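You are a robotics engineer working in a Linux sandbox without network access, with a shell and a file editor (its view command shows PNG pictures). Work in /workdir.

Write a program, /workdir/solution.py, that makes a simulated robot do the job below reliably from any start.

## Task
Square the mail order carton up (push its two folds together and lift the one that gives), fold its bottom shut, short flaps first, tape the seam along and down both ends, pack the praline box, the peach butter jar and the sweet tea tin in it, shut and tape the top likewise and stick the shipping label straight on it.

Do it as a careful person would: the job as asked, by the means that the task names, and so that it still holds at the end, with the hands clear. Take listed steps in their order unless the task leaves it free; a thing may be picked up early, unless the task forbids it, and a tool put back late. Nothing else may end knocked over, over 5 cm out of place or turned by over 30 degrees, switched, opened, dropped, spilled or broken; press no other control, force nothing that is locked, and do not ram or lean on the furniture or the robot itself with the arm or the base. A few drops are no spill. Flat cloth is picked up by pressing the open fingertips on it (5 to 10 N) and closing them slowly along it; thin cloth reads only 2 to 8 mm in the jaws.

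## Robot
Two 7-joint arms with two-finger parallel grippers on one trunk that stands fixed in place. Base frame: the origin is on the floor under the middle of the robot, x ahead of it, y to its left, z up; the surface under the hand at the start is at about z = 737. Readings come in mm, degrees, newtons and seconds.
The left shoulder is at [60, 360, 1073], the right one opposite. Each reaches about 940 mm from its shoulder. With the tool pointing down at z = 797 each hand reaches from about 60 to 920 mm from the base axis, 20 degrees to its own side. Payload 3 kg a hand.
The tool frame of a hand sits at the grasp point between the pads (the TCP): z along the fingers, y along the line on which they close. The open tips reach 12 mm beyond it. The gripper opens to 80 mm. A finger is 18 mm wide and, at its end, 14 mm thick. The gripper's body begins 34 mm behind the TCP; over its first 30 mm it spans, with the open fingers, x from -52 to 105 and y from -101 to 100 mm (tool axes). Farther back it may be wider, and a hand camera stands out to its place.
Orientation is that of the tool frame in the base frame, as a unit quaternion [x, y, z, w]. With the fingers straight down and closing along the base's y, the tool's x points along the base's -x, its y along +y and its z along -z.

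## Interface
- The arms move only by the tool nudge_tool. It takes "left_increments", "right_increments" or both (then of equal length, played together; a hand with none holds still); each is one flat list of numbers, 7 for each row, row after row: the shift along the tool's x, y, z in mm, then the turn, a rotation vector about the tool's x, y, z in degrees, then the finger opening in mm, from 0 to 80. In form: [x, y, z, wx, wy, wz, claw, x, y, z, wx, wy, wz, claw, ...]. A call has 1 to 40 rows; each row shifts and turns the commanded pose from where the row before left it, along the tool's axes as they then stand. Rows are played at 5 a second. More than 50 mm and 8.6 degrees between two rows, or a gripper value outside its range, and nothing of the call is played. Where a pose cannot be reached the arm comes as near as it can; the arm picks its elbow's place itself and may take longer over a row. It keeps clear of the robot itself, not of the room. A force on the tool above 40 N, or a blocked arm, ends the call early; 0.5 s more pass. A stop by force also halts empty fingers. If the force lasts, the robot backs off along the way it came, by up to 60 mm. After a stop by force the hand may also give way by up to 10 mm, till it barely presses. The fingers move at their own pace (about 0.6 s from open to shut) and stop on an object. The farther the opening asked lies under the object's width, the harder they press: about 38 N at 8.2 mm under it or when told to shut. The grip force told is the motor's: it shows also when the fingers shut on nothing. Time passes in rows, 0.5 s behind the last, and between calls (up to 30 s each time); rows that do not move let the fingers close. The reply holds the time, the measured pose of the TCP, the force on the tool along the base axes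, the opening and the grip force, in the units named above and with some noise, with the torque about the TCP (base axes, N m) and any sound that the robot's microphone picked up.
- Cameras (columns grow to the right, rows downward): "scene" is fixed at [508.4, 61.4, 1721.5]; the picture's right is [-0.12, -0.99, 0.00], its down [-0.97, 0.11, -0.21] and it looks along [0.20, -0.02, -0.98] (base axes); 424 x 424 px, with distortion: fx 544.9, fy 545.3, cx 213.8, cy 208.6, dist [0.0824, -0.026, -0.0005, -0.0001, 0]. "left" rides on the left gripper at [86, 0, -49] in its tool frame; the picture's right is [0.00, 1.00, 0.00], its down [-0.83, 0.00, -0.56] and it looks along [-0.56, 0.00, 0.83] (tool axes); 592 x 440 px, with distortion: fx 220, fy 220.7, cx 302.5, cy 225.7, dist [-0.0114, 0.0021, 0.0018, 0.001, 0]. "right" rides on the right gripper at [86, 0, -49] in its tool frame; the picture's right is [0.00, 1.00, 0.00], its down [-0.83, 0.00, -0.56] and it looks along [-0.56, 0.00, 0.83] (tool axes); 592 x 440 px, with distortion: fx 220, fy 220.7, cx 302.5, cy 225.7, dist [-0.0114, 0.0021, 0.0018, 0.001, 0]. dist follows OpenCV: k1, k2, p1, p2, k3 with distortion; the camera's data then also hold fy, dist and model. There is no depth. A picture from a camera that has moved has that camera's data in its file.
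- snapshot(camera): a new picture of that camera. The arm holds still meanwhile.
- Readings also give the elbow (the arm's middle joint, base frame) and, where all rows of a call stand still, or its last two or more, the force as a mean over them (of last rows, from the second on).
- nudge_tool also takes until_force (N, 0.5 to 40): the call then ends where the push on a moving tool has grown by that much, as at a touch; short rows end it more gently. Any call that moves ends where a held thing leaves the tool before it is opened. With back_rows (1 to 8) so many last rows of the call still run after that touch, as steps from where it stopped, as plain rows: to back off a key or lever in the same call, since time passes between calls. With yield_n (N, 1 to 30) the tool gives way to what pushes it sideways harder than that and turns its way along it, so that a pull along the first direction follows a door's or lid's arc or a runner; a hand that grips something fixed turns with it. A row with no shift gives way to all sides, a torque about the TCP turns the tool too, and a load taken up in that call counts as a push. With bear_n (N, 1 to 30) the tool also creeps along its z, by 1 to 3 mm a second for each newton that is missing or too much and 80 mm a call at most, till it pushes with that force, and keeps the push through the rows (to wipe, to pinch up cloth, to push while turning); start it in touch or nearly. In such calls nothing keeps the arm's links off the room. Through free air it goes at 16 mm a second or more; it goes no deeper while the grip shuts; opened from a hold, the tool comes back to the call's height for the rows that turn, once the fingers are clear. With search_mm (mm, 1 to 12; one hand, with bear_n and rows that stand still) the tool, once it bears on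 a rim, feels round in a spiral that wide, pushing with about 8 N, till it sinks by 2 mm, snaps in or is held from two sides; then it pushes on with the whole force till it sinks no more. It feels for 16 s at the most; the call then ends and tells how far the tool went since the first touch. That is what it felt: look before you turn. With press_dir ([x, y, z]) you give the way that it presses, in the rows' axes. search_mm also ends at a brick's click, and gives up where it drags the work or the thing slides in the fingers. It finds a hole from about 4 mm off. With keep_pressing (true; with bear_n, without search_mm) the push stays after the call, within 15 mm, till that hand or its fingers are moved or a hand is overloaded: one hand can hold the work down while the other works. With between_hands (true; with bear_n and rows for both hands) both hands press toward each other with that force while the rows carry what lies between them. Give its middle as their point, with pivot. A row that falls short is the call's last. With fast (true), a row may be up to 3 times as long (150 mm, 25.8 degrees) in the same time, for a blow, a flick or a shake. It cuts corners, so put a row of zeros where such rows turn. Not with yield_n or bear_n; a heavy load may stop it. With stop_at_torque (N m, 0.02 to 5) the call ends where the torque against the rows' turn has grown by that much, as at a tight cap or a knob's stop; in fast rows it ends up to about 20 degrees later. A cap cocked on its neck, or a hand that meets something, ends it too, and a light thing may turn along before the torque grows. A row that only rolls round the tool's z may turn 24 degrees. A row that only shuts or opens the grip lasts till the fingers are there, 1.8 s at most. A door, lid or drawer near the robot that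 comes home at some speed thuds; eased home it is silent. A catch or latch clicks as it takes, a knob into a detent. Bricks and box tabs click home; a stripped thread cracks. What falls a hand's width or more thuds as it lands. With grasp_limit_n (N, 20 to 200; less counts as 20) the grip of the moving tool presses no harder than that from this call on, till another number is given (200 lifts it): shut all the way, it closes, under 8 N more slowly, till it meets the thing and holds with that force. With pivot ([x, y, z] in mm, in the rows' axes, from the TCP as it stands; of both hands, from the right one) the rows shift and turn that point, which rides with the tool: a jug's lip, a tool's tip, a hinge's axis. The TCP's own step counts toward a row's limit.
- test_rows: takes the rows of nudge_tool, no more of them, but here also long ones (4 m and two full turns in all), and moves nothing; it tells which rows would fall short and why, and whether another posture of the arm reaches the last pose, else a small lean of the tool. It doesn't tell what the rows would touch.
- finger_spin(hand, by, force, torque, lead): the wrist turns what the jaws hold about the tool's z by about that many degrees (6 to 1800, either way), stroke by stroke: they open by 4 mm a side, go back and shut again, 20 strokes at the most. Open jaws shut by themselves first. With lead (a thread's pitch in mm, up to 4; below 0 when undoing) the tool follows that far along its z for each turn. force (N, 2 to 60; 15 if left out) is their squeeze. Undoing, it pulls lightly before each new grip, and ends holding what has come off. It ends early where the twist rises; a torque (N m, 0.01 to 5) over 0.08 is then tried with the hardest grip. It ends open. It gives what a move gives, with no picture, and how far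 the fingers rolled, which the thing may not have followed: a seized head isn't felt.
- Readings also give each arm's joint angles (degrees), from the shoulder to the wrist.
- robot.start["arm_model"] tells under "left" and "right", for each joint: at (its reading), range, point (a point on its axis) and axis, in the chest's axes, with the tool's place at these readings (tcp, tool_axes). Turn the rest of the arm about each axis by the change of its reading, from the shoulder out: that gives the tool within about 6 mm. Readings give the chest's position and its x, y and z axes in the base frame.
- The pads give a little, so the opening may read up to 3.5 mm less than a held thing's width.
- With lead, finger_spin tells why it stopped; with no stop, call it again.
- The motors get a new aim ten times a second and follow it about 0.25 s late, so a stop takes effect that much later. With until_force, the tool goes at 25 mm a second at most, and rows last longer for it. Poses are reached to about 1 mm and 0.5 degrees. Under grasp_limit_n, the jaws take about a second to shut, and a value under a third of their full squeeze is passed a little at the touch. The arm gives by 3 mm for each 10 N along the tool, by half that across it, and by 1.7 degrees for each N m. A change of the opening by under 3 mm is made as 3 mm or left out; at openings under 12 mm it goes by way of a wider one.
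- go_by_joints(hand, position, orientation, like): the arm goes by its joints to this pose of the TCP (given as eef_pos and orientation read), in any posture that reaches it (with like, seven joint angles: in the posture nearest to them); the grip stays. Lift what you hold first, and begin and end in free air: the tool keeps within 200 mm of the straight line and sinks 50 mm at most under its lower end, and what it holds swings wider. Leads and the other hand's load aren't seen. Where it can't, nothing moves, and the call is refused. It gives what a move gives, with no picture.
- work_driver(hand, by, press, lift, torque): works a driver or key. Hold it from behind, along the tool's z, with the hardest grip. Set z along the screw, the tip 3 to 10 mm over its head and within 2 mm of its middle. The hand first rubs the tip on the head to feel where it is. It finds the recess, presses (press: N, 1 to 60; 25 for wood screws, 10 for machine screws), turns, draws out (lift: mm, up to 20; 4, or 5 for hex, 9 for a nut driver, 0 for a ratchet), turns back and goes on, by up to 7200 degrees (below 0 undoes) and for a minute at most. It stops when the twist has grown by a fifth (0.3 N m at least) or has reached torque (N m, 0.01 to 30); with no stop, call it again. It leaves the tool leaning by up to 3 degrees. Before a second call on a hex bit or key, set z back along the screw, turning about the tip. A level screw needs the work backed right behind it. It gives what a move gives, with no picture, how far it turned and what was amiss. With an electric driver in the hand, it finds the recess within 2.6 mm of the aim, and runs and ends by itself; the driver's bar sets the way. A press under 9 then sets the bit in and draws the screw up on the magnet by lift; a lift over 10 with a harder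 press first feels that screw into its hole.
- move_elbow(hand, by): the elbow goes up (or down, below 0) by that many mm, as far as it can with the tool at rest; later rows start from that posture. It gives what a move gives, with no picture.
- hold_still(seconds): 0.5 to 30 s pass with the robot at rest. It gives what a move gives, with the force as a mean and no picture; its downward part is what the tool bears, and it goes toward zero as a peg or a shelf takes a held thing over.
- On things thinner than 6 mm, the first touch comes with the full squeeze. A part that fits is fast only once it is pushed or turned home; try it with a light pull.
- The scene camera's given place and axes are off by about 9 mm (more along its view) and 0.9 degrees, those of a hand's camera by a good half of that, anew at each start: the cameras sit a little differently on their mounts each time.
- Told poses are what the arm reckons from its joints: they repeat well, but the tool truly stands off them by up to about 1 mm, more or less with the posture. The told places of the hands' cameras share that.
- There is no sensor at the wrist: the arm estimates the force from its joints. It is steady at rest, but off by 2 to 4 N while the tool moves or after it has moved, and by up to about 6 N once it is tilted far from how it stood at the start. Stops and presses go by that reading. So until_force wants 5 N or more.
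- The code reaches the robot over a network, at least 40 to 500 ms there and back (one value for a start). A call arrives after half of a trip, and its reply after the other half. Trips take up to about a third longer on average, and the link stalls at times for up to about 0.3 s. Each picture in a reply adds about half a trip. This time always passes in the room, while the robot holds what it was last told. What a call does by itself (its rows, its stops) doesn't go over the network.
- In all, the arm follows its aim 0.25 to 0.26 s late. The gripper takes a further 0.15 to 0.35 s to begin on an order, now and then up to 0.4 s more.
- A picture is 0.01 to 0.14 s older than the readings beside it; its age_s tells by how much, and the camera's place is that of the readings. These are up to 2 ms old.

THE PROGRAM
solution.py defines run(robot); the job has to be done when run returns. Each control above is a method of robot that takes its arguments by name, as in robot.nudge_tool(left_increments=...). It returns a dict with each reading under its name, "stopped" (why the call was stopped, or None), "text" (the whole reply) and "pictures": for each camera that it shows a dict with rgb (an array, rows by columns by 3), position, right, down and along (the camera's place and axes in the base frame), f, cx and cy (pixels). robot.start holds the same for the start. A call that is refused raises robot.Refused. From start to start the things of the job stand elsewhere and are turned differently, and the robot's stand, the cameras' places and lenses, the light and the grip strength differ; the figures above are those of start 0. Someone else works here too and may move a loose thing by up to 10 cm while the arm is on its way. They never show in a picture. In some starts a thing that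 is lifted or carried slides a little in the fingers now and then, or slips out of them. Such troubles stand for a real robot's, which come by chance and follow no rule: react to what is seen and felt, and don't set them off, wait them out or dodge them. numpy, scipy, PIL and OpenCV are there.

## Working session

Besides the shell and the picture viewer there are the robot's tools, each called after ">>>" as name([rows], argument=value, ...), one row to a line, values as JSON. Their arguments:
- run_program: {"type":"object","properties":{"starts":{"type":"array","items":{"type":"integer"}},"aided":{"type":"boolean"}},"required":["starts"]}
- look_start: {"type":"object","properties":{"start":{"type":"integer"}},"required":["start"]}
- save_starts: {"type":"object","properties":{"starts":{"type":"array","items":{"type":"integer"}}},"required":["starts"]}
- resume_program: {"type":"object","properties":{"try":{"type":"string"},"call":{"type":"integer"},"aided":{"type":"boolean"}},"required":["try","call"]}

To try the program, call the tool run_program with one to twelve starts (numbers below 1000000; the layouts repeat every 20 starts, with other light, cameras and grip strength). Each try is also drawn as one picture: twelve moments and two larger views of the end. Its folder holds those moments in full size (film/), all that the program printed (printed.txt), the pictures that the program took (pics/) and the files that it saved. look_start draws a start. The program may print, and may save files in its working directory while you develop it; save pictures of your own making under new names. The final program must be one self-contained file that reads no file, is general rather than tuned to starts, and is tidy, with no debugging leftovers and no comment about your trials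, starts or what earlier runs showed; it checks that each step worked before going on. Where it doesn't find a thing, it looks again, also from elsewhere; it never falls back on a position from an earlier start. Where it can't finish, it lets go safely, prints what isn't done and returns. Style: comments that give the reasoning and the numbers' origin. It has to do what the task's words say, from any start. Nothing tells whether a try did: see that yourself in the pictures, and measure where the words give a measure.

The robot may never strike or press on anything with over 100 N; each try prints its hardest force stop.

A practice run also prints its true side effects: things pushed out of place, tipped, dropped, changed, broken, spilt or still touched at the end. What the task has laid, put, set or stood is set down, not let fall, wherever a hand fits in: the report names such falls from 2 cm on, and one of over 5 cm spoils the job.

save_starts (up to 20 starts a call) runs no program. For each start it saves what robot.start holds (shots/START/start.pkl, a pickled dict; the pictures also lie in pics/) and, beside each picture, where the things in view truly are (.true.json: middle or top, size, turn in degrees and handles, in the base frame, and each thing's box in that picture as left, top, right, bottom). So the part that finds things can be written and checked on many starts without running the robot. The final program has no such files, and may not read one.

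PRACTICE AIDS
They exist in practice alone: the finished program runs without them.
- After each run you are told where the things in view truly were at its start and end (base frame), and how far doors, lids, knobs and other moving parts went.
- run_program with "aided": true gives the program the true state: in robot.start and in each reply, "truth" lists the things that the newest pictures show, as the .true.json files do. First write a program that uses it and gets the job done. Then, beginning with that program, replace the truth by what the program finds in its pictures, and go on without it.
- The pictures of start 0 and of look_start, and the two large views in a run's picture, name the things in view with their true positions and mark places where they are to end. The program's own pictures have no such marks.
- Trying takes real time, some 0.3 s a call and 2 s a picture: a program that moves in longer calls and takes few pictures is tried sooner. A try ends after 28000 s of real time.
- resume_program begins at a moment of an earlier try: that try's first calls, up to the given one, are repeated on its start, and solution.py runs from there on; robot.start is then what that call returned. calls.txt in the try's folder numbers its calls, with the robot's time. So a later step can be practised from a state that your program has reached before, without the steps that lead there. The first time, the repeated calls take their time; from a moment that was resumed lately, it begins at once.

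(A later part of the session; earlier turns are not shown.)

```bash
cd /workdir; cat > tools/tab.py <<'E'
import json,pickle,numpy as np
def truth(s):
    T={}
    for c in ('scene','left','right'):
        for t in json.load(open(f'shots/{s}/pics/000_{c}.true.json'))['things']: T[t['name'].replace('mail order carton ','')]=t
    return T
if __name__=='__main__':
  for s in range(4,20):
    T=truth(s); st=pickle.load(open(f'shots/{s}/start.pkl','rb'))
    print('==',s,np.int_(st['left_eef_pos']),np.int_(st['right_eef_pos']),np.int_(st['pictures']['scene']['position']),st['pictures']['left']['f'],T['praline box']['foot_top_z'][0])
    o=''
    for n,t in T.items():
        if 'size' in t and n!='inside': o+=f"{n.split()[-1]}{[int(x) for x in t.get('centre',t.get('top'))][:2]}y{t['yaw']:.0f} "
    print(o.replace(', ',','))
  for k,v in truth(1).items(): 
    v.pop('box',0);v.pop('name'); print(k,v)
E
python3 tools/tab.py
```

```text
== 4 [571 358 983] [ 508 -191 1091] [ 384   61 1709] 220.0 737.0
carton[676,11]y-72 box[616,284]y143 jar[633,-285]y-60 tin[613,180]y-162 label[749,266]y-74 feeder[779,274]y-74 
== 5 [ 584  322 1031] [ 539 -146  990] [ 494  159 1696] 220.0 735.0
carton[658,35]y-88 box[711,241]y-26 jar[675,-259]y-88 tin[605,257]y162 label[815,241]y-84 gun[730,-347]y14 feeder[846,245]y-84 
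== 6 [ 485  218 1017] [ 454 -243  983] [ 459   61 1706] 220.0 733.0
carton[690,-88]y-108 box[727,209]y-144 jar[555,-423]y-94 tin[622,118]y-64 label[834,131]y-92 
== 7 [ 464  430 1029] [ 548  -98 1014] [ 489  263 1705] 220.0 735.0
carton[677,137]y-83 box[666,416]y90 jar[632,-191]y-73 tin[574,354]y162 label[762,354]y-83 gun[777,-240]y17 feeder[793,358]y-83 
== 8 [ 533  247 1007] [ 617 -179 1093] [ 529  118 1701] 220.0 743.0
carton[706,-15]y-92 box[689,283]y-7 jar[621,-304]y-63 tin[682,153]y124 label[830,188]y-88 feeder[861,189]y-88 gun[714,-440]y-1 
== 9 [568 243 988] [ 513 -293  990] [ 537 -344 1678] 220.0 731.0
carton[658,-44]y-80 box[661,230]y129 jar[564,-373]y-75 tin[656,125]y102 label[800,130]y-52 feeder[825,149]y-52 gun[775,-469]y-8 
== 10 [674 176 993] [ 595 -248 1065] [ 460  -42 1744] 220.0 739.0
carton[674,-92]y-72 box[744,168]y96 jar[615,-374]y-83 tin[658,138]y-104 label[845,151]y-103 feeder[875,144]y-103 gun[699,-491]y6 
== 11 [ 465  265 1030] [ 506 -210 1053] [ 450  294 2050] 220.0 739.0
carton[681,27]y-93 box[756,266]y66 jar[665,-250]y-52 tin[643,231]y11 label[870,201]y-121 gun[760,-376]y7 
== 12 [ 522  255 1079] [ 576 -236 1084] [ 472  192 1674] 220.0 739.0
carton[716,-35]y-86 box[690,268]y178 jar[651,-360]y-76 tin[652,171]y-172 label[812,176]y-86 gun[794,-417]y14 
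== 13 [ 532  291 1056] [ 665 -136 1056] [ 536  193 1699] 220.0 741.0
carton[726,58]y-94 box[707,234]y137 jar[619,-255]y-84 tin[666,349]y-101 label[849,255]y-94 gun[753,-331]y6 
== 14 [621 294 983] [ 579 -216 1039] [ 608   25 1715] 220.0 732.0
carton[703,-62]y-75 box[714,126]y-33 jar[614,-316]y-82 tin[607,182]y131 label[858,198]y-122 feeder[884,181]y-122 gun[703,-464]y0 
== 15 [522 356 992] [ 530 -112 1029] [ 642 -232 1704] 220.0 745.0
carton[741,34]y-94 box[756,223]y118 jar[736,-243]y-81 tin[747,339]y-155 label[847,235]y-89 feeder[878,235]y-89 
== 16 [ 587  137 1052] [ 624 -315 1062] [ 583   28 1714] 220.0 739.0
carton[703,-126]y-77 box[720,155]y-20 jar[678,-417]y-68 tin[720,43]y-114 label[912,72]y-64 gun[734,-556]y-5 
== 17 [ 488  179 1016] [ 589 -335 1089] [ 304 -658 1373] 220.0 736.0
carton[698,-83]y-91 box[693,197]y-124 jar[627,-370]y-78 tin[593,98]y-79 label[837,99]y-94 gun[718,-502]y-5 
== 18 [ 510  170 1019] [ 479 -286 1031] [ 424 -112 1689] 220.0 733.0
carton[724,-71]y-82 box[696,199]y112 jar[605,-316]y-113 tin[866,63]y40 label[833,190]y-104 gun[710,-413]y-6 feeder[863,183]y-104 
== 19 [ 631  244 1056] [ 604 -246 1020] [ 578 -205 1691] 220.0 734.0
carton[694,-4]y-70 box[634,291]y-114 jar[717,-314]y-81 tin[651,165]y82 label[827,168]y-93 feeder[858,166]y-93 gun[801,-440]y-1 
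mail order carton {'centre': [709.0, -55.0, 744.0], 'size': [200.0, 101.0, 4.0], 'yaw': -94.0, 'tilt': 0, 'foot_top_z': [743.0, 746.0]}
praline box {'centre': [729.0, 164.0, 763.0], 'size': [95.0, 50.0, 40.0], 'yaw': -61.0, 'tilt': 0, 'foot_top_z': [743.0, 783.0]}
inside {'top': [665.0, -52.0, 816.0], 'size': [188.0, 128.0], 'yaw': -94.0}
peach butter jar {'centre': [605.0, -369.0, 776.0], 'size': [52.0, 52.0, 66.0], 'yaw': -84.0, 'tilt': 0, 'foot_top_z': [743.0, 809.0]}
sweet tea tin {'centre': [617.0, 191.0, 776.0], 'size': [51.0, 51.0, 67.0], 'yaw': -99.0, 'tilt': 0, 'foot_top_z': [743.0, 810.0]}
shipping label {'centre': [832.0, 143.0, 818.0], 'size': [68.0, 104.0, 0.0], 'yaw': -94.0, 'tilt': 0, 'foot_top_z': [817.0, 818.0]}
back bottom flap {'centre': [615.0, -189.0, 753.0], 'handles': [[585.0, -220.0, 753.0]], 'moves': 'turns', 'axis': [-0.06, -1.0, 0.0], 'pivot': [650.0, -192.0, 753.0], 'now': 0.0, 'shut_open': [90.0, 0.0]}
front bottom flap {'centre': [623.0, -50.0, 744.0], 'handles': [[598.0, -16.0, 744.0]], 'moves': 'turns', 'axis': [0.06, 1.0, 0.0], 'pivot': [659.0, -52.0, 744.0], 'now': 0.0, 'shut_open': [90.0, 0.0]}
back wall {'centre': [701.0, -195.0, 753.0], 'moves': 'turns', 'axis': [-1.0, 0.06, 0.0], 'pivot': [694.0, -295.0, 751.0], 'now': 178.0, 'shut_open': [90.0, 0.0]}
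label feeder {'centre': [863.0, 141.0, 780.0], 'size': [120.0, 118.0, 75.0], 'yaw': -94.0, 'tilt': 0, 'foot_top_z': [743.0, 818.0]}
left bottom flap {'centre': [629.0, -20.0, 751.0], 'handles': [[600.0, -41.0, 751.0]], 'moves': 'turns', 'axis': [-0.06, -1.0, 0.03], 'pivot': [665.0, -22.0, 751.0], 'now': 0.0, 'shut_open': [90.0, 0.0]}
left wall {'centre': [711.0, -25.0, 751.0], 'moves': 'turns', 'axis': [-1.0, 0.06, 0.0], 'pivot': [707.0, -95.0, 751.0], 'now': 2.0, 'shut_open': [90.0, 0.0]}
left top flap {'centre': [794.0, -30.0, 751.0], 'handles': [[821.0, -32.0, 751.0]], 'moves': 'turns', 'axis': [0.06, 1.0, -0.03], 'pivot': [758.0, -28.0, 751.0], 'now': 0.0, 'shut_open': [90.0, 0.0]}
back top flap {'centre': [787.0, -200.0, 753.0], 'handles': [[814.0, -202.0, 753.0]], 'moves': 'turns', 'axis': [0.06, 1.0, 0.0], 'pivot': [751.0, -198.0, 753.0], 'now': 0.0, 'shut_open': [90.0, 0.0]}
```

```bash
cd /workdir; python3 -c "
import sys; sys.path.insert(0,'tools')
from tab import *
for s in range(20):
    T=truth(s); print(s, [ (k[:12],int(T[k]['centre'][0])) for k in ('left bottom flap','left top flap') if k in T], T['inside']['size'], T['left wall']['now'],end=' | ')
"
mkdir -p src exp; cat > src/base0.py <<'E'
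import numpy as np, cv2, pickle
from scipy.spatial.transform import Rotation as Rot
def unit(v):
    v=np.asarray(v,float); return v/np.linalg.norm(v)
def frame(z,x=None,y=None):
    z=unit(z)
    if x is not None:
        x=np.asarray(x,float); x=unit(x-z*(x@z)); y=np.cross(z,x)
    else:
        y=np.asarray(y,float); y=unit(y-z*(y@z)); x=np.cross(y,z)
    return np.column_stack([x,y,z])
def rot(axis,deg): return Rot.from_rotvec(unit(axis)*np.radians(deg)).as_matrix()
class Bot:
    def __init__(s,robot):
        s.r=robot; s.last=robot.start; s.g={h:min(80,robot.start[h+'_grip_width']) for h in('left','right')}
    def pose(s,h): return np.array(s.last[h+'_eef_pos'],float),Rot.from_quat(s.last[h+'_orientation']).as_matrix()
    def rows(s,h,way,step=40,turn=8):
        p,R=s.pose(h); out=[]
        for w in way:
            q,Q=np.asarray(w[0],float),w[1]
            if len(w)>2: s.g[h]=w[2]
            rv=Rot.from_matrix(R.T@Q).as_rotvec(); n=max(1,int(np.ceil(max(np.linalg.norm(q-p)/step,np.degrees(np.linalg.norm(rv))/turn))))
            d=(q-p)/n
            for i in range(n):
                out.append([*(R.T@d),*np.degrees(rv/n),s.g[h]]); R=R@Rot.from_rotvec(rv/n).as_matrix()
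            p=q
        return out
    def move(s,h,way,step=40,**k):
        r=s.rows(h,way,step)
        for i in range(0,len(r),40):
            s.last=s.r.nudge_tool(**{h+'_increments':[float(x) for a in r[i:i+40] for x in a]},**k)
            if s.last['stopped']: print('STOP',s.last['stopped']); break
        print(h,'err',np.round(s.pose(h)[0]-way[-1][0],1),s.last[h+'_joint angles'],list(s.last.get('pictures',{})))
    def look(s,h,cam,at,up=(0,0,1)):
        # camera at cam looks at `at`; the picture's down points to `up`
        a=unit(np.subtract(at,cam)); d=np.asarray(up,float); d=unit(d-a*(a@d)); r=np.cross(d,a)
        C=np.column_stack([r,d,a]); Ct=np.array([[0,1,0],[-.8267,0,-.5627],[-.5627,0,.8267]]).T
        R=C@Ct.T; p=np.asarray(cam)-R@[86,0,-49]
        s.move(h,[(p,R)]); return s.r.snapshot(camera=h)
E
cat > exp/e1.py <<'E'
def run(robot):
    b=Bot(robot)
    print([x for x in dir(robot) if not x.startswith('_')])
    T={t['name']:t for t in robot.start['truth']}
    g=np.array(T['red tape gun']['centre'])
    b.look('right',[680,-150,1000],[980,-60,850])
    print(b.last['text'])
    b.look('right',[780,-80,960],[1000,-60,850])
    b.look('right',[780,-120,900],[960,-120,790])
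    b.look('right',g+[-30,0,260],g,up=(1,0,0))
    hd=g+np.array([np.cos(.52),np.sin(.52),0])*100
    b.look('right',hd+[0,0,190],hd,up=(1,0,0))
    b.look('right',hd+[-30,130,130],hd)
    b.look('right',hd+[-30,0,230],hd,up=(1,0,0))
    b.look('right',hd+[0,-140,130],hd)
    b.look('right',[600,-400,1000],[900,-700,800])
    l=np.array(T['shipping label']['centre'])
    b.look('left',l+[-100,0,170],l)
    b.look('left',l+[-180,40,90],l)
    b.look('left',l+[-100,170,70],l)
    r=robot.snapshot(camera='scene'); print(r['text'])
E
cat src/base0.py exp/e1.py > solution.py
```

```text
0 [('left bottom ', 664), ('left top fla', 821)] [188.0, 128.0] 2.0 | 1 [('left bottom ', 629), ('left top fla', 794)] [188.0, 128.0] 2.0 | 2 [('left bottom ', 625)] [188.0, 128.0] 2.0 | 3 [('left bottom ', 646)] [188.0, 128.0] 2.0 | 4 [('left bottom ', 589), ('left top fla', 745)] [188.0, 128.0] 2.0 | 5 [('left bottom ', 574), ('left top fla', 739)] [188.0, 128.0] 2.0 | 6 [('left bottom ', 621), ('left top fla', 777)] [188.0, 128.0] 2.0 | 7 [('left bottom ', 592), ('left top fla', 756)] [188.0, 128.0] 2.0 | 8 [('left bottom ', 624), ('left top fla', 789)] [188.0, 128.0] 2.0 | 9 [('left bottom ', 571), ('left top fla', 734)] [188.0, 128.0] 2.0 | 10 [('left bottom ', 586), ('left top fla', 743)] [188.0, 128.0] 2.0 | 11 [('left bottom ', 600)] [188.0, 128.0] 2.0 | 12 [('left bottom ', 631)] [188.0, 128.0] 2.0 | 13 [('left bottom ', 645), ('left top fla', 810)] [188.0, 128.0] 2.0 | 14 [('left bottom ', 616), ('left top fla', 775)] [188.0, 128.0] 2.0 | 15 [('left bottom ', 661), ('left top fla', 825)] [188.0, 128.0] 2.0 | 16 [('left bottom ', 616), ('left top fla', 777)] [188.0, 128.0] 2.0 | 17 [('left bottom ', 616)] [188.0, 128.0] 2.0 | 18 [('left bottom ', 638), ('left top fla', 801)] [188.0,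 128.0] 2.0 | 19 [('left bottom ', 606), ('left top fla', 761)] [188.0, 128.0] 2.0 | 
```

>>> run_program(starts=[0], aided=true)

```text
start 0: the program ran to its end; ended at 28 s after 25 calls; force stops 0; side effects: none; picture: runs/002_start0/film.png
truly, at the start (base frame, mm): praline box middle [664.0, 274.0, 757.0], turned -36.0 degrees; mail order carton inside top [691.0, 16.0, 810.0], turned -108.0 degrees; peach butter jar middle [596.0, -358.0, 770.0], turned -73.0 degrees; sweet tea tin middle [669.0, 162.0, 770.0], turned 84.0 degrees; shipping label middle [783.0, 249.0, 812.0], turned -105.0 degrees; mail order carton back wall middle [691.0, -131.0, 748.0], turned to 178.0 degrees (shut 90.0, open 0.0); mail order carton right bottom flap middle [604.0, -135.0, 741.0], turned to -0.0 degrees (shut 90.0, open 0.0); mail order carton back bottom flap middle [609.0, -105.0, 748.0], turned to 0.0 degrees (shut 90.0, open 0.0); mail order carton back top flap middle [774.0, -157.0, 748.0], turned to 0.0 degrees (shut 90.0, open 0.0); red tape gun middle [757.0, -391.0, 766.0], turned 30.0 degrees; mail order carton left bottom flap middle [664.0, 56.0, 745.0], turned to 0.0 degrees (shut 90.0, open 0.0); mail order carton front bottom flap middle [651.0, 28.0, 739.0], turned to 0.0 degrees (shut 90.0, open 0.0); label feeder middle [813.0, 241.0, 774.0], turned -105.0 degrees; mail order carton left wall middle [743.0, 31.0, 745.0], turned to 2.0 degrees (shut 90.0, open 0.0); mail order carton front top flap middle [816.0, -24.0, 739.0], turned to 0.0 degrees (shut 90.0, open 0.0); mail order carton left top flap middle [821.0, 6.0, 745.0], turned to 0.0 degrees (shut 90.0, open 0.0)
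truly, at the end (base frame, mm): mail order carton middle [734.0, 2.0, 739.0], turned -108.0 degrees; praline box middle [664.0, 274.0, 757.0], turned -36.0 degrees; mail order carton inside top [691.0, 16.0, 810.0], turned -108.0 degrees; peach butter jar middle [596.0, -358.0, 770.0], turned -73.0 degrees; sweet tea tin middle [669.0, 162.0, 770.0], turned 84.0 degrees; shipping label middle [783.0, 249.0, 812.0], turned -105.0 degrees; label feeder middle [813.0, 241.0, 774.0], turned -105.0 degrees; red tape gun middle [757.0, -391.0, 766.0], turned 30.0 degrees; mail order carton left bottom flap middle [664.0, 56.0, 745.0], turned to 0.0 degrees (shut 90.0, open 0.0); mail order carton left wall middle [743.0, 31.0, 745.0], turned to 2.0 degrees (shut 90.0, open 0.0); mail order carton front bottom flap middle [651.0, 28.0, 739.0], turned to 0.0 degrees (shut 90.0, open 0.0); mail order carton left top flap middle [821.0, 6.0, 745.0], turned to 0.0 degrees (shut 90.0, open 0.0); seat cup middle [699.0, -786.0, 763.0], turned -94.0 degrees; mail order carton front top flap middle [816.0, -24.0, 739.0], turned to 0.0 degrees (shut 90.0, open 0.0); valve stem middle [751.0, -790.0, 776.0], turned -94.0 degrees; mail order carton back top flap middle [774.0, -157.0, 748.0], turned to 0.0 degrees (shut 90.0, open 0.0)
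truly, parts that move: mail order carton back wall turns from 90 (shut) to 0 (open) degrees: 178 at the start, 178 to 178 on the way, 178 at the end; mail order carton right bottom flap turns from 90 (shut) to 0 (open) degrees: -0 at the start, -0 to -0 on the way, -0 at the end; mail order carton back bottom flap turns from 90 (shut) to 0 (open) degrees: 0 at the start, 0 to 0 on the way, 0 at the end; mail order carton back top flap turns from 90 (shut) to 0 (open) degrees: 0 at the start, 0 to 0 on the way, 0 at the end; mail order carton left bottom flap turns from 90 (shut) to 0 (open) degrees: 0 at the start, 0 to 0 on the way, 0 at the end; mail order carton front bottom flap turns from 90 (shut) to 0 (open) degrees: 0 at the start, 0 to 0 on the way, 0 at the end; mail order carton left wall turns from 90 (shut) to 0 (open) degrees: 2 at the start, 2 to 2 on the way, 2 at the end; mail order carton front top flap turns from 90 (shut) to 0 (open) degrees: 0 at the start, 0 to 0 on the way, 0 at the end
['Refused', 'start']
right err [-0.5  0.3  0. ] [13.3, 28.5, 5.5, 100.2, -8.2, 21.8, 7.7] []
time_s: 1.6
left_eef_pos: [521.9, 242.5, 1023.8]
left_orientation: [0.0, 1.0, 0.0, 0.0]
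left_contact_force: [-0.4, -0.1, -0.7]
left_ft_torque: [-0.05, 0.05, -0.06]
left_grip_width: 80.1
left_grip_force: 0.0
left_joint angles: [8.3, -8.8, 5.9, 136.1, 1.1, 52.7, 13.4]
left_elbow: [91.2, 347.1, 1398.2]
right_eef_pos: [774.3, -121.3, 1000.9]
right_orientation: [-0.139, 0.956, 0.038, 0.254]
right_contact_force: [0.9, 2.0, -0.8]
right_ft_torque: [-0.09, -0.17, 0.02]
right_grip_width: 80.1
right_grip_force: 0.0
right_joint angles: [13.3, 28.5, 5.5, 100.2, -8.2, 21.8, 7.7]
right_elbow: [275.0, -300.9, 1311.9]
right joints allow a turn about the tool's z of: [150.0, -250.0]
chest position: [-0.1, 0.1, 1073.1]
chest axes: [[1.0, 0.0, 0.0002], [0.0, 1.0, 0.0], [-0.0002, 0.0, 1.0]]
right err [-0.1 -1.1  0.9] [21.4, 55.9, -2.1, 58.4, -9.7, 37.5, 21.7] []
right err [ 0.4  1.3 -0.1] [18.7, 60.3, -2.6, 58.4, -8.1, 38.4, 22.9] []
right err [ 19.2  56.7 -11.2] [1.4, 68.2, 1.6, 28.0, -0.8, 100.3, 2.1] []
right err [-88.    7.4  64.2] [1.4, 67.7, 1.6, 28.7, -0.8, 100.1, 2.2] []
right err [ 0.4 -0.4 -0.4] [16.2, 57.2, -15.9, 62.9, 2.1, 59.8, 83.9] []
right err [-23.4  24.6 -31.4] [5.0, 74.5, -5.0, 25.1, 2.7, 86.1, 53.1] []
right err [0.2 0.7 0.4] [-17.5, 62.9, 24.6, 54.1, -9.9, 66.8, -91.7] []
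right err [-0.6  0.2  0.1] [22.7, 10.4, -32.5, 125.9, -32.3, 23.7, 64.6] []
left err [-0.3  0.2  0.6] [6.4, 40.2, 3.3, 80.0, -1.8, 63.7, 10.0] []
left err [-0.   0.2  0.1] [-0.1, 24.1, 7.7, 126.0, -3.0, 0.5, -3.4] []
left err [-0.1 -0.5 -0.8] [-55.0, 50.3, 56.8, 111.5, -13.2, 24.4, -62.9] []
taken
```

```bash
cd /workdir; ls runs/002_start0 runs/002_start0/*/ | head -80; cat runs/002_start0/calls.txt | cut -c1-200 | head; cat > tools/sheet.py <<'E'
import sys,glob
from PIL import Image,ImageDraw
def sheet(files,out,cols=3,scale=1.0,rot=True,crop=None):
    ims=[]
    for f in files:
        im=Image.open(f).convert('RGB')
        if rot and ('left' in f or 'right' in f): im=im.rotate(180)
        if crop: im=im.crop(crop)
        im=im.resize((int(im.width*scale),int(im.height*scale)),Image.LANCZOS)
        ImageDraw.Draw(im).text((3,3),f.split('/')[-1],fill=(0,255,255)); ims.append(im)
    w=max(i.width for i in ims);h=max(i.height for i in ims)
    W=Image.new('RGB',(w*min(cols,len(ims)),h*((len(ims)+cols-1)//cols)))
    for i,im in enumerate(ims): W.paste(im,(w*(i%cols),h*(i//cols)))
    W.save(out)
if __name__=='__main__':
    sheet(sys.argv[3:],'tmp/a.png',int(sys.argv[1]),float(sys.argv[2]))
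E
python3 tools/sheet.py 3 1.0 $(ls runs/002_start0/pics/*.png | grep -v 000_ | head -12)
```

```text
runs/002_start0:
calls.txt
film
film.png
pics
printed.txt
solution.py

runs/002_start0/film/:
00_0s.png
01_6s.png
02_6s.png
03_12s.png
04_12s.png
05_18s.png
06_18s.png
07_24s.png
08_24s.png
09_28s.png
10_28s.png
11_28s.png

runs/002_start0/pics/:
000_left.json
000_left.png
000_right.json
000_right.png
000_scene.json
000_scene.png
002_right.json
002_right.png
004_right.json
004_right.png
007_right.json
007_right.png
009_right.json
009_right.png
011_right.json
011_right.png
014_right.json
014_right.png
016_right.json
016_right.png
019_right.json
019_right.png
021_right.json
021_right.png
024_left.json
024_left.png
026_left.json
026_left.png
028_left.json
028_left.png
029_scene.json
029_scene.png
1 1.6 s nudge_tool
2 1.6 s snapshot
3 3.8 s nudge_tool
4 3.8 s snapshot
5 5.8 s nudge_tool
6 5.8 s snapshot
7 8.0 s nudge_tool
8 8.0 s snapshot
9 8.8 s nudge_tool
10 8.9 s snapshot
```

View /workdir/tmp/a.png

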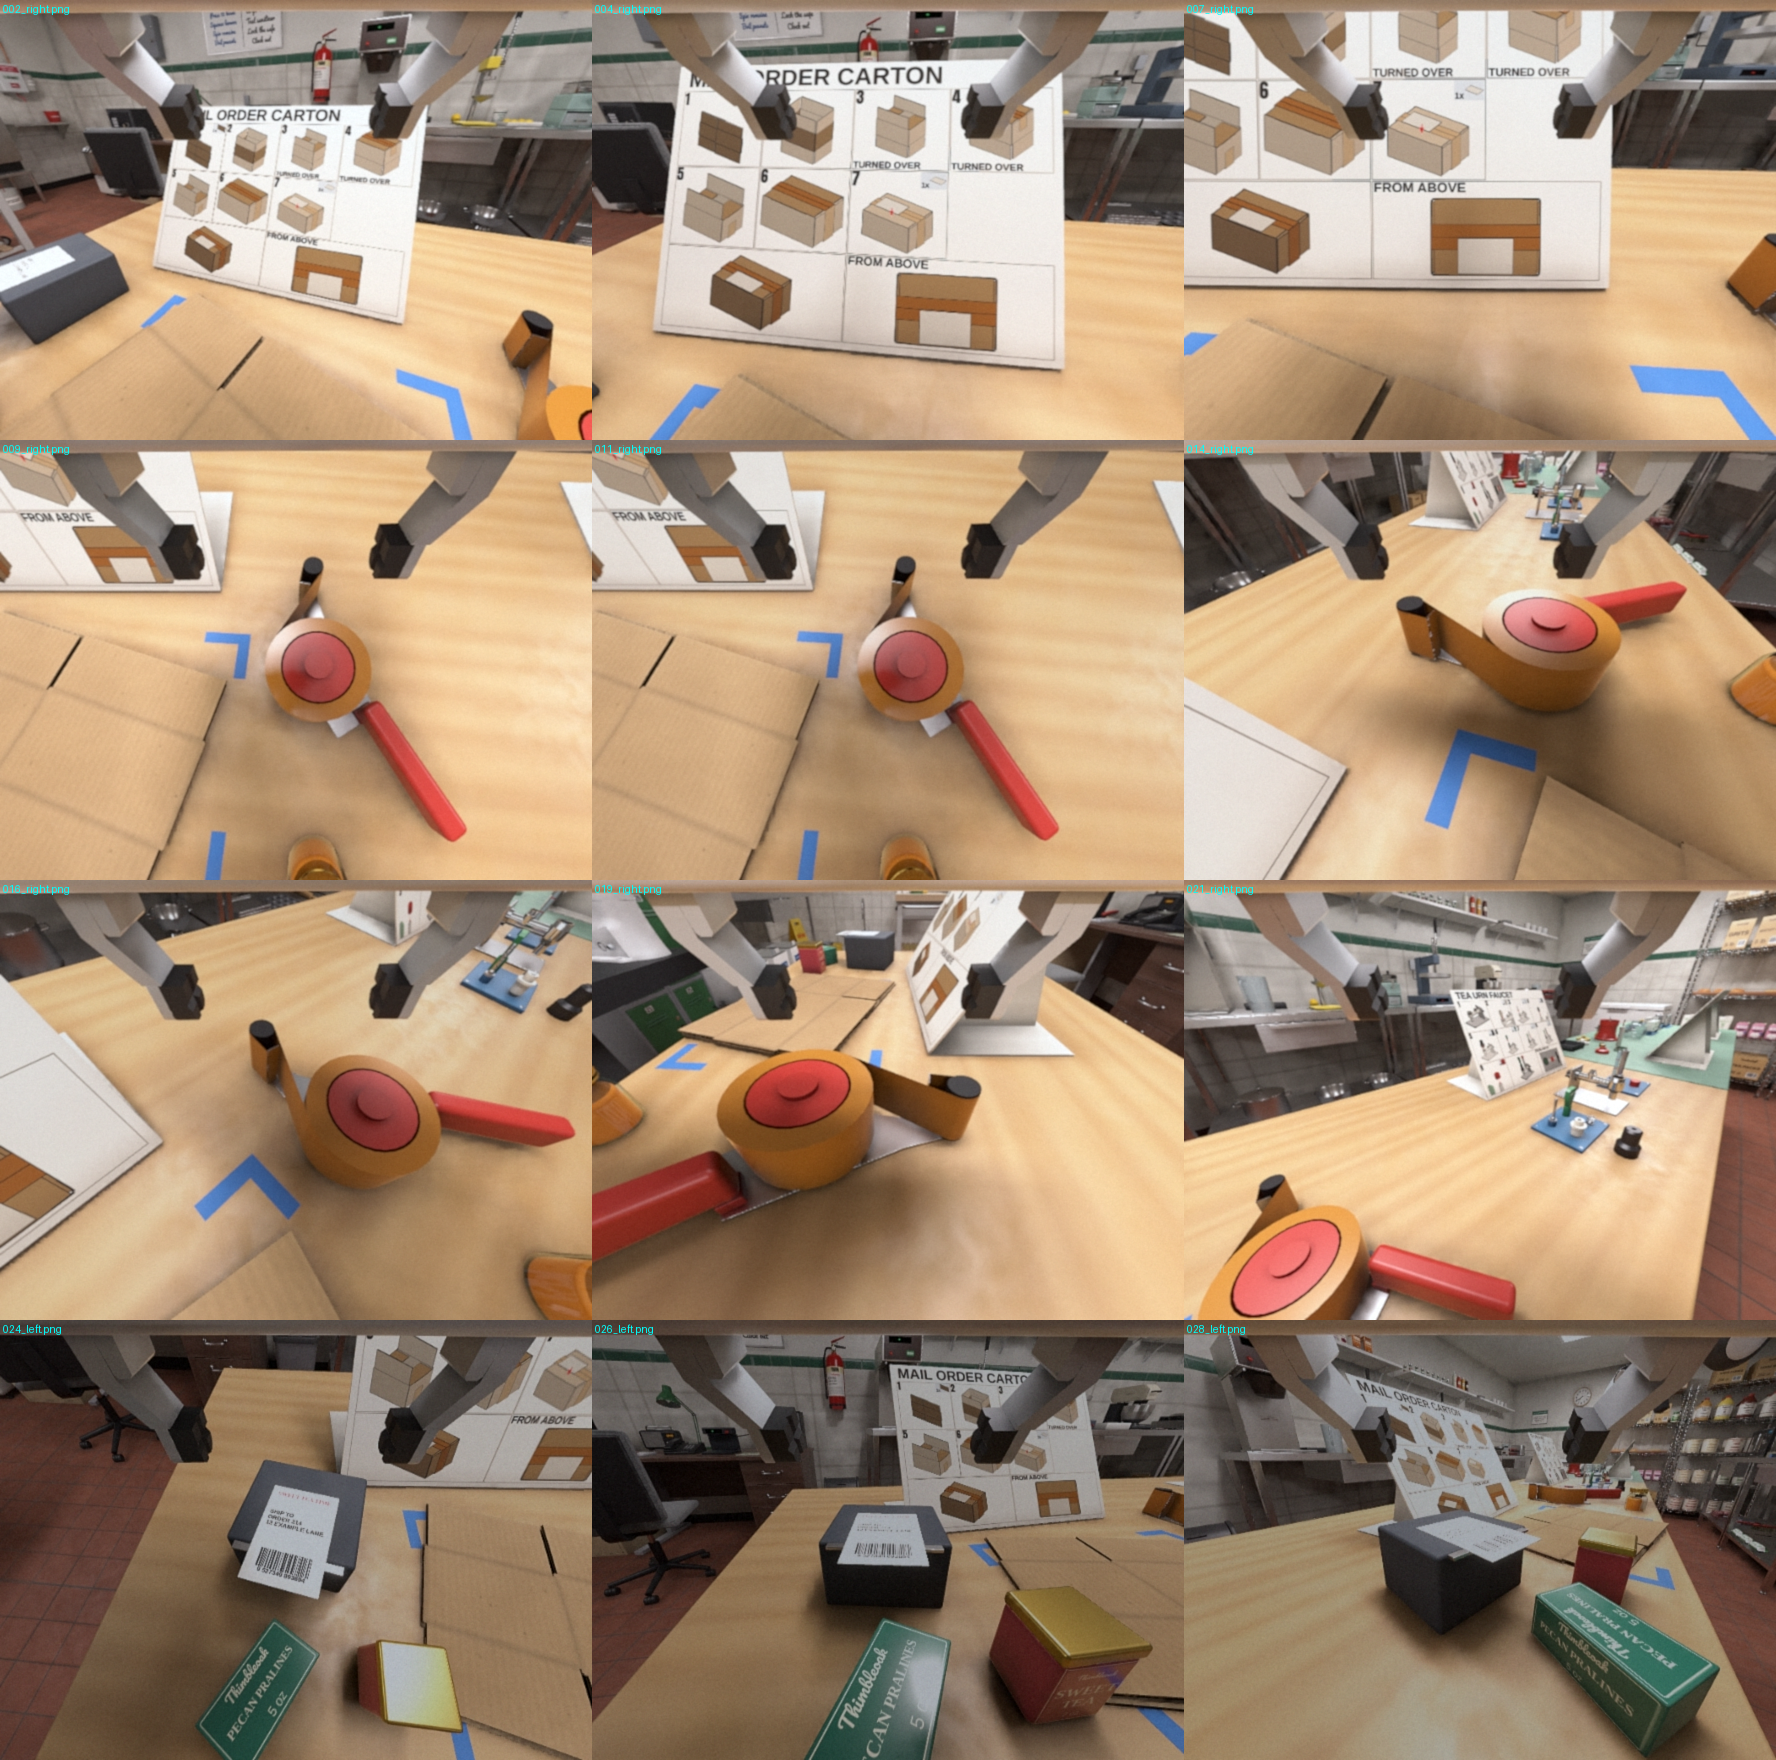

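View /workdir/runs/002_start0/film.png

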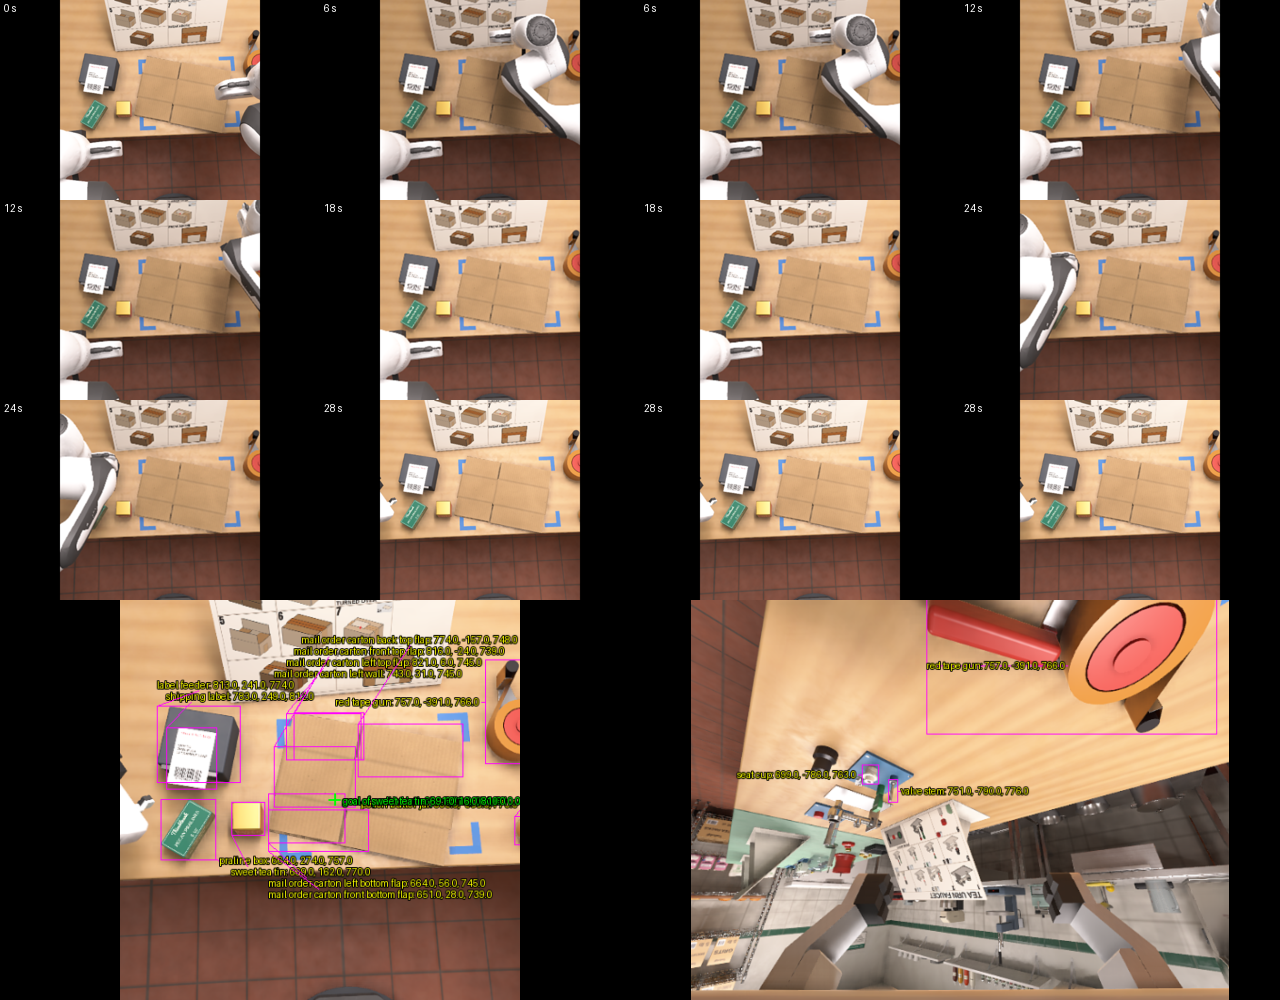

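```bash
cd /workdir; python3 -c "
from PIL import Image
d='runs/002_start0/pics/'
L=[('009',(270,100,350,200)),('014',(190,135,290,235)),('016',(230,125,330,235)),('019',(310,180,410,280)),('002',(485,295,585,400)),('007',(15,175,135,295)),('004',(270,85,470,165)),('004',(75,165,355,265))]
W=Image.new('RGB',(1600,1100))
for i,(n,c) in enumerate(L):
    im=Image.open(d+n+'_right.png').rotate(180).crop(c)
    if i<6: W.paste(im.resize((im.width*4,im.height*4),Image.BICUBIC),(400*(i%4),400*(i//4)))
    elif i==6: W.paste(im.resize((im.width*7//2,im.height*7//2),Image.BICUBIC),(900,450))
    else: W.paste(im.resize((im.width*3,im.height*3),Image.BICUBIC),(750,800))
W.save('tmp/a.png')
"
```

```text
(no output)
```

View /workdir/tmp/a.png

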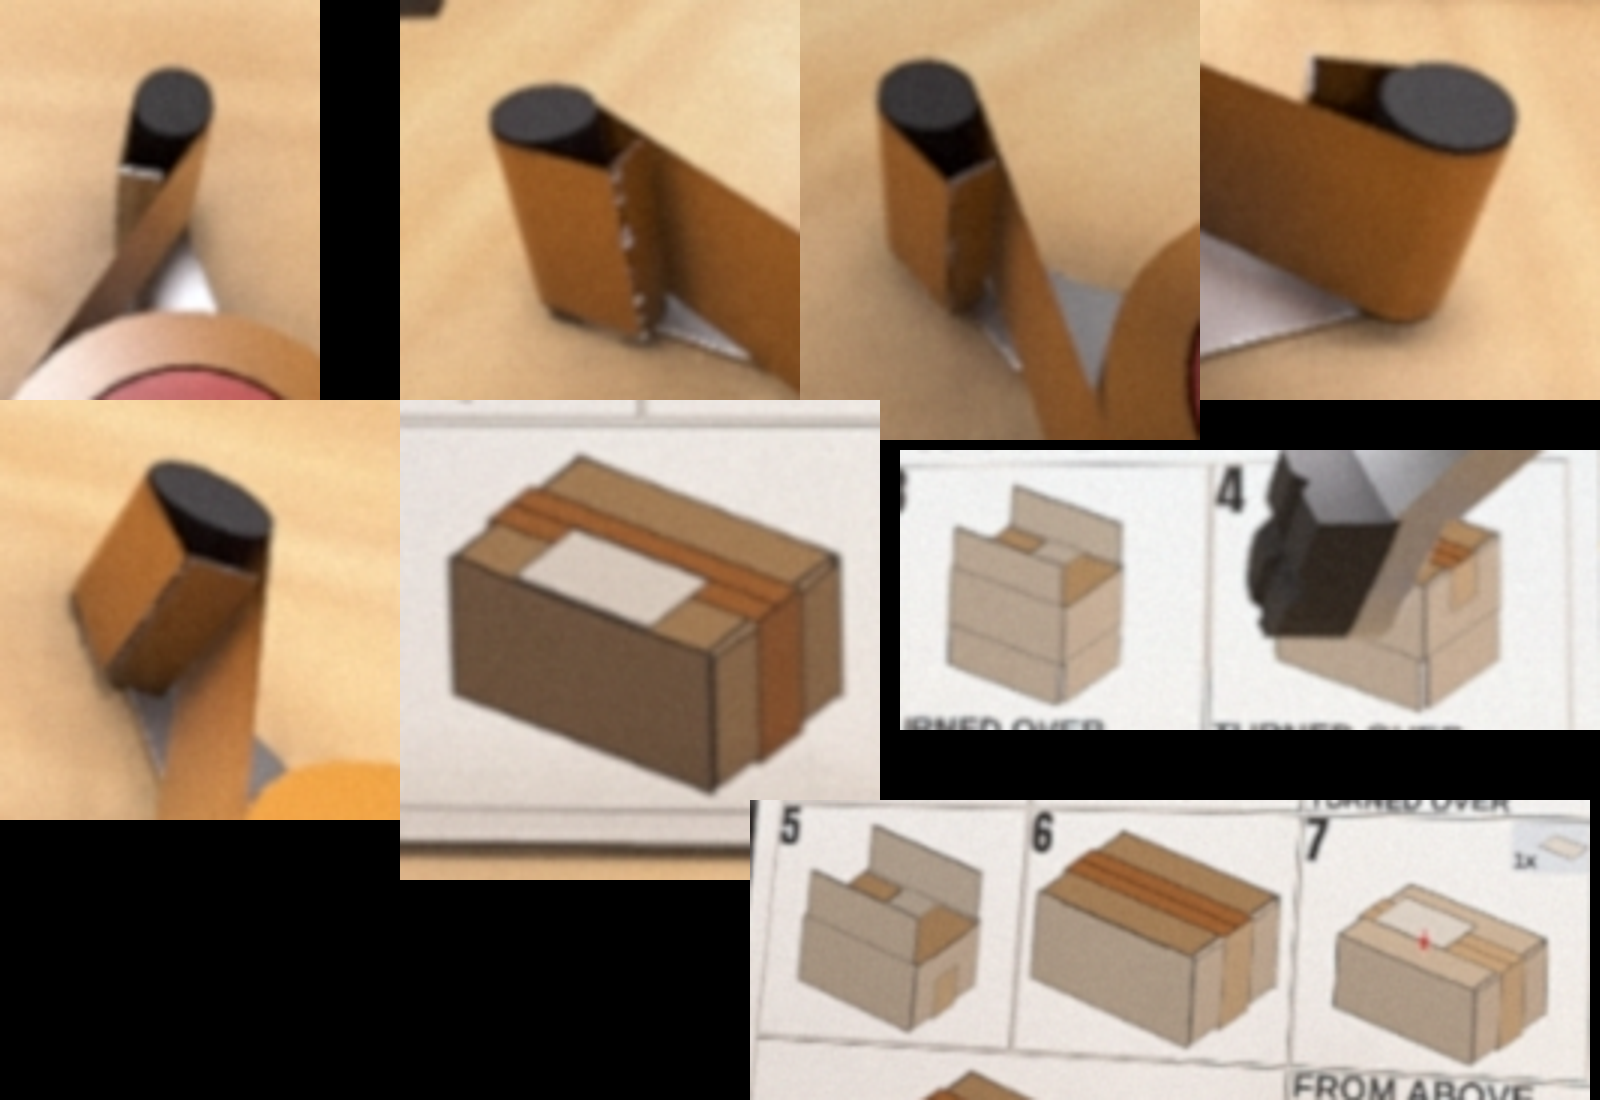

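```bash
cd /workdir; cat > exp/e2.py <<'E'
def run(robot):
    b=Bot(robot)
    p=np.array([560,60,1000.])
    b.move('right',[([500,-300,1050],b.pose('right')[1])])
    b.move('left',[(p,frame([0,0,-1],x=[-1,0,0]),0)])
    b.look('right',p+[0,-260,40],p+[0,0,40],up=(0,0,-1)) if 0 else None
    b.look('right',p+[0,-280,50],p+[0,0,50])
    b.move('left',[(p,frame([0,0,-1],x=[0,1,0]),0)])
    robot.snapshot(camera='right')
    b.look('right',p+[0,-170,20],p+[0,0,20])
    b.move('left',[(p,frame([0,0,-1],x=[0,1,0]),80)]*4)
    robot.snapshot(camera='right')
    print(b.last.keys()); print(b.last['truth'][:2])
    print(robot.test_rows(left_increments=[0,0,900,0,0,0,80]))
E
cat src/base0.py exp/e2.py > solution.py
```

```text
(no output)
```

>>> run_program(starts=[1], aided=true)

```text
start 1: the program ran to its end; ended at 14 s after 11 calls; force stops 0; side effects: none; picture: runs/003_start1/film.png
truly, at the start (base frame, mm): mail order carton middle [709.0, -55.0, 744.0], turned -94.0 degrees; praline box middle [729.0, 164.0, 763.0], turned -61.0 degrees; mail order carton inside top [665.0, -52.0, 816.0], turned -94.0 degrees; peach butter jar middle [605.0, -369.0, 776.0], turned -84.0 degrees; sweet tea tin middle [617.0, 191.0, 776.0], turned -99.0 degrees; shipping label middle [832.0, 143.0, 818.0], turned -94.0 degrees; mail order carton back bottom flap middle [615.0, -189.0, 753.0], turned to 0.0 degrees (shut 90.0, open 0.0); mail order carton front bottom flap middle [623.0, -50.0, 744.0], turned to 0.0 degrees (shut 90.0, open 0.0); mail order carton back wall middle [701.0, -195.0, 753.0], turned to 178.0 degrees (shut 90.0, open 0.0); label feeder middle [863.0, 141.0, 780.0], turned -94.0 degrees; mail order carton left bottom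 flap middle [629.0, -20.0, 751.0], turned to 0.0 degrees (shut 90.0, open 0.0); mail order carton left wall middle [711.0, -25.0, 751.0], turned to 2.0 degrees (shut 90.0, open 0.0); mail order carton left top flap middle [794.0, -30.0, 751.0], turned to 0.0 degrees (shut 90.0, open 0.0); mail order carton back top flap middle [787.0, -200.0, 753.0], turned to 0.0 degrees (shut 90.0, open 0.0)
truly, at the end (base frame, mm): mail order carton middle [709.0, -55.0, 744.0], turned -94.0 degrees; praline box middle [729.0, 164.0, 763.0], turned -61.0 degrees; mail order carton inside top [665.0, -52.0, 816.0], turned -94.0 degrees; peach butter jar middle [605.0, -369.0, 776.0], turned -84.0 degrees; sweet tea tin middle [617.0, 191.0, 776.0], turned -99.0 degrees; shipping label middle [832.0, 143.0, 818.0], turned -94.0 degrees; mail order carton left bottom flap middle [629.0, -20.0, 751.0], turned to 0.0 degrees (shut 90.0, open 0.0); mail order carton front bottom flap middle [623.0, -50.0, 744.0], turned to 0.0 degrees (shut 90.0, open 0.0); mail order carton left wall middle [711.0, -25.0, 751.0], turned to 2.0 degrees (shut 90.0, open 0.0); mail order carton left top flap middle [794.0, -30.0, 751.0], turned to 0.0 degrees (shut 90.0, open 0.0); mail order carton back bottom flap middle [615.0, -189.0, 753.0], turned to 0.0 degrees (shut 90.0, open 0.0); mail order carton front top flap middle [796.0, -61.0, 744.0], turned to 0.0 degrees (shut 90.0, open 0.0); mail order carton back wall middle [701.0, -195.0, 753.0], turned to 178.0 degrees (shut 90.0, open 0.0); label feeder middle [863.0, 141.0, 780.0], turned -94.0 degrees; mail order carton back top flap middle [787.0, -200.0, 753.0], turned to 0.0 degrees (shut 90.0, open 0.0)
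truly, parts that move: mail order carton back bottom flap turns from 90 (shut) to 0 (open) degrees: 0 at the start, 0 to 0 on the way, 0 at the end; mail order carton front bottom flap turns from 90 (shut) to 0 (open) degrees: 0 at the start, 0 to 0 on the way, 0 at the end; mail order carton back wall turns from 90 (shut) to 0 (open) degrees: 178 at the start, 178 to 178 on the way, 178 at the end; mail order carton left bottom flap turns from 90 (shut) to 0 (open) degrees: 0 at the start, 0 to 0 on the way, 0 at the end; mail order carton left wall turns from 90 (shut) to 0 (open) degrees: 2 at the start, 2 to 2 on the way, 2 at the end; mail order carton left top flap turns from 90 (shut) to 0 (open) degrees: 0 at the start, 0 to 0 on the way, 0 at the end; mail order carton back top flap turns from 90 (shut) to 0 (open) degrees: 0 at the start, 0 to 0 on the way, 0 at the end; mail order carton front top flap turns from 90 (shut) to 0 (open) degrees: 0 at the start, 0 to 0 on the way, 0 at the end
p_z': [743.0, 783.0]}, {'name': 'mail order carton inside', 'top': [665.0, -52.0, 816.0], 'size': [188.0, 128.0], 'yaw': -94.0}, {'name': 'peach butter jar', 'centre': [605.0, -369.0, 776.0], 'size': [52.0, 52.0, 66.0], 'yaw': -84.0, 'tilt': 0, 'foot_top_z': [743.0, 809.0]}, {'name': 'sweet tea tin', 'centre': [617.0, 191.0, 776.0], 'size': [51.0, 51.0, 67.0], 'yaw': -99.0, 'tilt': 0, 'foot_top_z': [743.0, 810.0]}, {'name': 'shipping label', 'centre': [832.0, 143.0, 818.0], 'size': [68.0, 104.0, 0.0], 'yaw': -94.0, 'tilt': 0, 'foot_top_z': [817.0, 818.0]}, {'name': 'mail order carton left bottom flap', 'centre': [629.0, -20.0, 751.0], 'handles': [[600.0, -41.0, 751.0]], 'moves': 'turns', 'axis': [-0.06, -1.0, 0.03], 'pivot': [665.0, -22.0, 751.0], 'now': 0.0, 'shut_open':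 [90.0, 0.0]}, {'name': 'mail order carton front bottom flap', 'centre': [623.0, -50.0, 744.0], 'handles': [[598.0, -16.0, 744.0]], 'moves': 'turns', 'axis': [0.06, 1.0, 0.0], 'pivot': [659.0, -52.0, 744.0], 'now': 0.0, 'shut_open': [90.0, 0.0]}, {'name': 'mail order carton left wall', 'centre': [711.0, -25.0, 751.0], 'moves': 'turns', 'axis': [-1.0, 0.06, 0.0], 'pivot': [707.0, -95.0, 751.0], 'now': 2.0, 'shut_open': [90.0, 0.0]}, {'name': 'mail order carton left top flap', 'centre': [794.0, -30.0, 751.0], 'handles': [[821.0, -32.0, 751.0]], 'moves': 'turns', 'axis': [0.06, 1.0, -0.03], 'pivot': [758.0, -28.0, 751.0], 'now': 0.0, 'shut_open': [90.0, 0.0]}, {'name': 'mail order carton back bottom flap', 'centre': [615.0, -189.0, 753.0], 'handles': [[585.0, -220.0, 753.0]], 'moves': 'turns', 'axis': [-0.06, -1.0, 0.0], 'pivot': [650.0, -192.0, 753.0], 'now': 0.0, 'shut_open': [90.0, 0.0]}, {'name': 'mail order carton front top flap', 'centre': [796.0, -61.0, 744.0], 'handles': [[823.0, -62.0, 744.0]], 'moves': 'turns', 'axis': [-0.06, -1.0, 0.0], 'pivot': [760.0, -58.0, 744.0], 'now': 0.0, 'shut_open': [90.0, 0.0]}, {'name': 'mail order carton back wall', 'centre': [701.0, -195.0, 753.0], 'moves': 'turns', 'axis': [-1.0, 0.06, 0.0], 'pivot': [694.0, -295.0, 751.0], 'now': 178.0, 'shut_open': [90.0, 0.0]}, {'name': 'label feeder', 'centre': [863.0, 141.0, 780.0], 'size': [120.0, 118.0, 75.0], 'yaw': -94.0, 'tilt': 0, 'foot_top_z': [743.0, 818.0]}, {'name': 'mail order carton back top flap', 'centre': [787.0, -200.0, 753.0], 'handles': [[814.0, -202.0, 753.0]], 'moves': 'turns', 'axis': [0.06, 1.0, 0.0], 'pivot': [751.0, -198.0, 753.0], 'now': 0.0, 'shut_open': [90.0, 0.0]}], 'pictures': {}}
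```

```bash
cd /workdir; cut -c1-420 runs/003_start1/printed.txt; python3 tools/sheet.py 2 1.3 $(ls runs/003_start1/pics/*.png | grep -v 000_ | head -12)
```

```text
right err [ 0.  -0.3  0. ] [7.6, -16.4, 0.0, 139.8, 0.2, 56.7, 7.5] []
left err [-0.2 -0.8  0.1] [20.1, 10.6, 11.4, 116.0, -2.6, 53.8, 33.0] []
right err [ 0.2  0.3 -0. ] [36.3, -3.4, -25.1, 128.0, 64.1, 62.2, -115.2] []
left err [ 0.1 -0.7  0. ] [13.0, 11.0, 18.8, 116.0, -4.6, 53.9, -56.0] []
right err [-0.4  0.2  0.7] [41.6, 4.6, -17.8, 123.5, 73.5, 53.2, -114.8] []
left err [0.3 0.7 0. ] [12.8, 10.6, 18.8, 116.6, -4.3, 53.1, -56.1] []
dict_keys(['stopped', 'text', 'time_s', 'left_eef_pos', 'left_orientation', 'left_contact_force', 'left_mean force', 'left_ft_torque', 'left_grip_width', 'left_grip_force', 'left_joint angles', 'left_elbow', 'right_eef_pos', 'right_orientation', 'right_contact_force', 'right_mean force', 'right_ft_torque', 'right_grip_width', 'right_grip_force', 'right_joint angles', 'right_elbow', "left joints allow a turn about the
[{'name': 'mail order carton', 'centre': [709.0, -55.0, 744.0], 'size': [200.0, 101.0, 4.0], 'yaw': -94.0, 'tilt': 0, 'foot_top_z': [743.0, 746.0]}, {'name': 'praline box', 'centre': [729.0, 164.0, 763.0], 'size': [95.0, 50.0, 40.0], 'yaw': -61.0, 'tilt': 0, 'foot_top_z': [743.0, 783.0]}]
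{'stopped': None, 'text': 'left hand would fall short: row 1 (row 1: joint 2 at its end (1 is at the shoulder); short by 299.0 mm and 0.0 degrees; no clear posture reaches the last pose from here)', 'left hand would fall short': 'row 1 (row 1: joint 2 at its end (1 is at the shoulder); short by 299.0 mm and 0.0 degrees; no clear posture reaches the last pose from here)', 'truth': [{'name': 'mail order carton', 'centr
```

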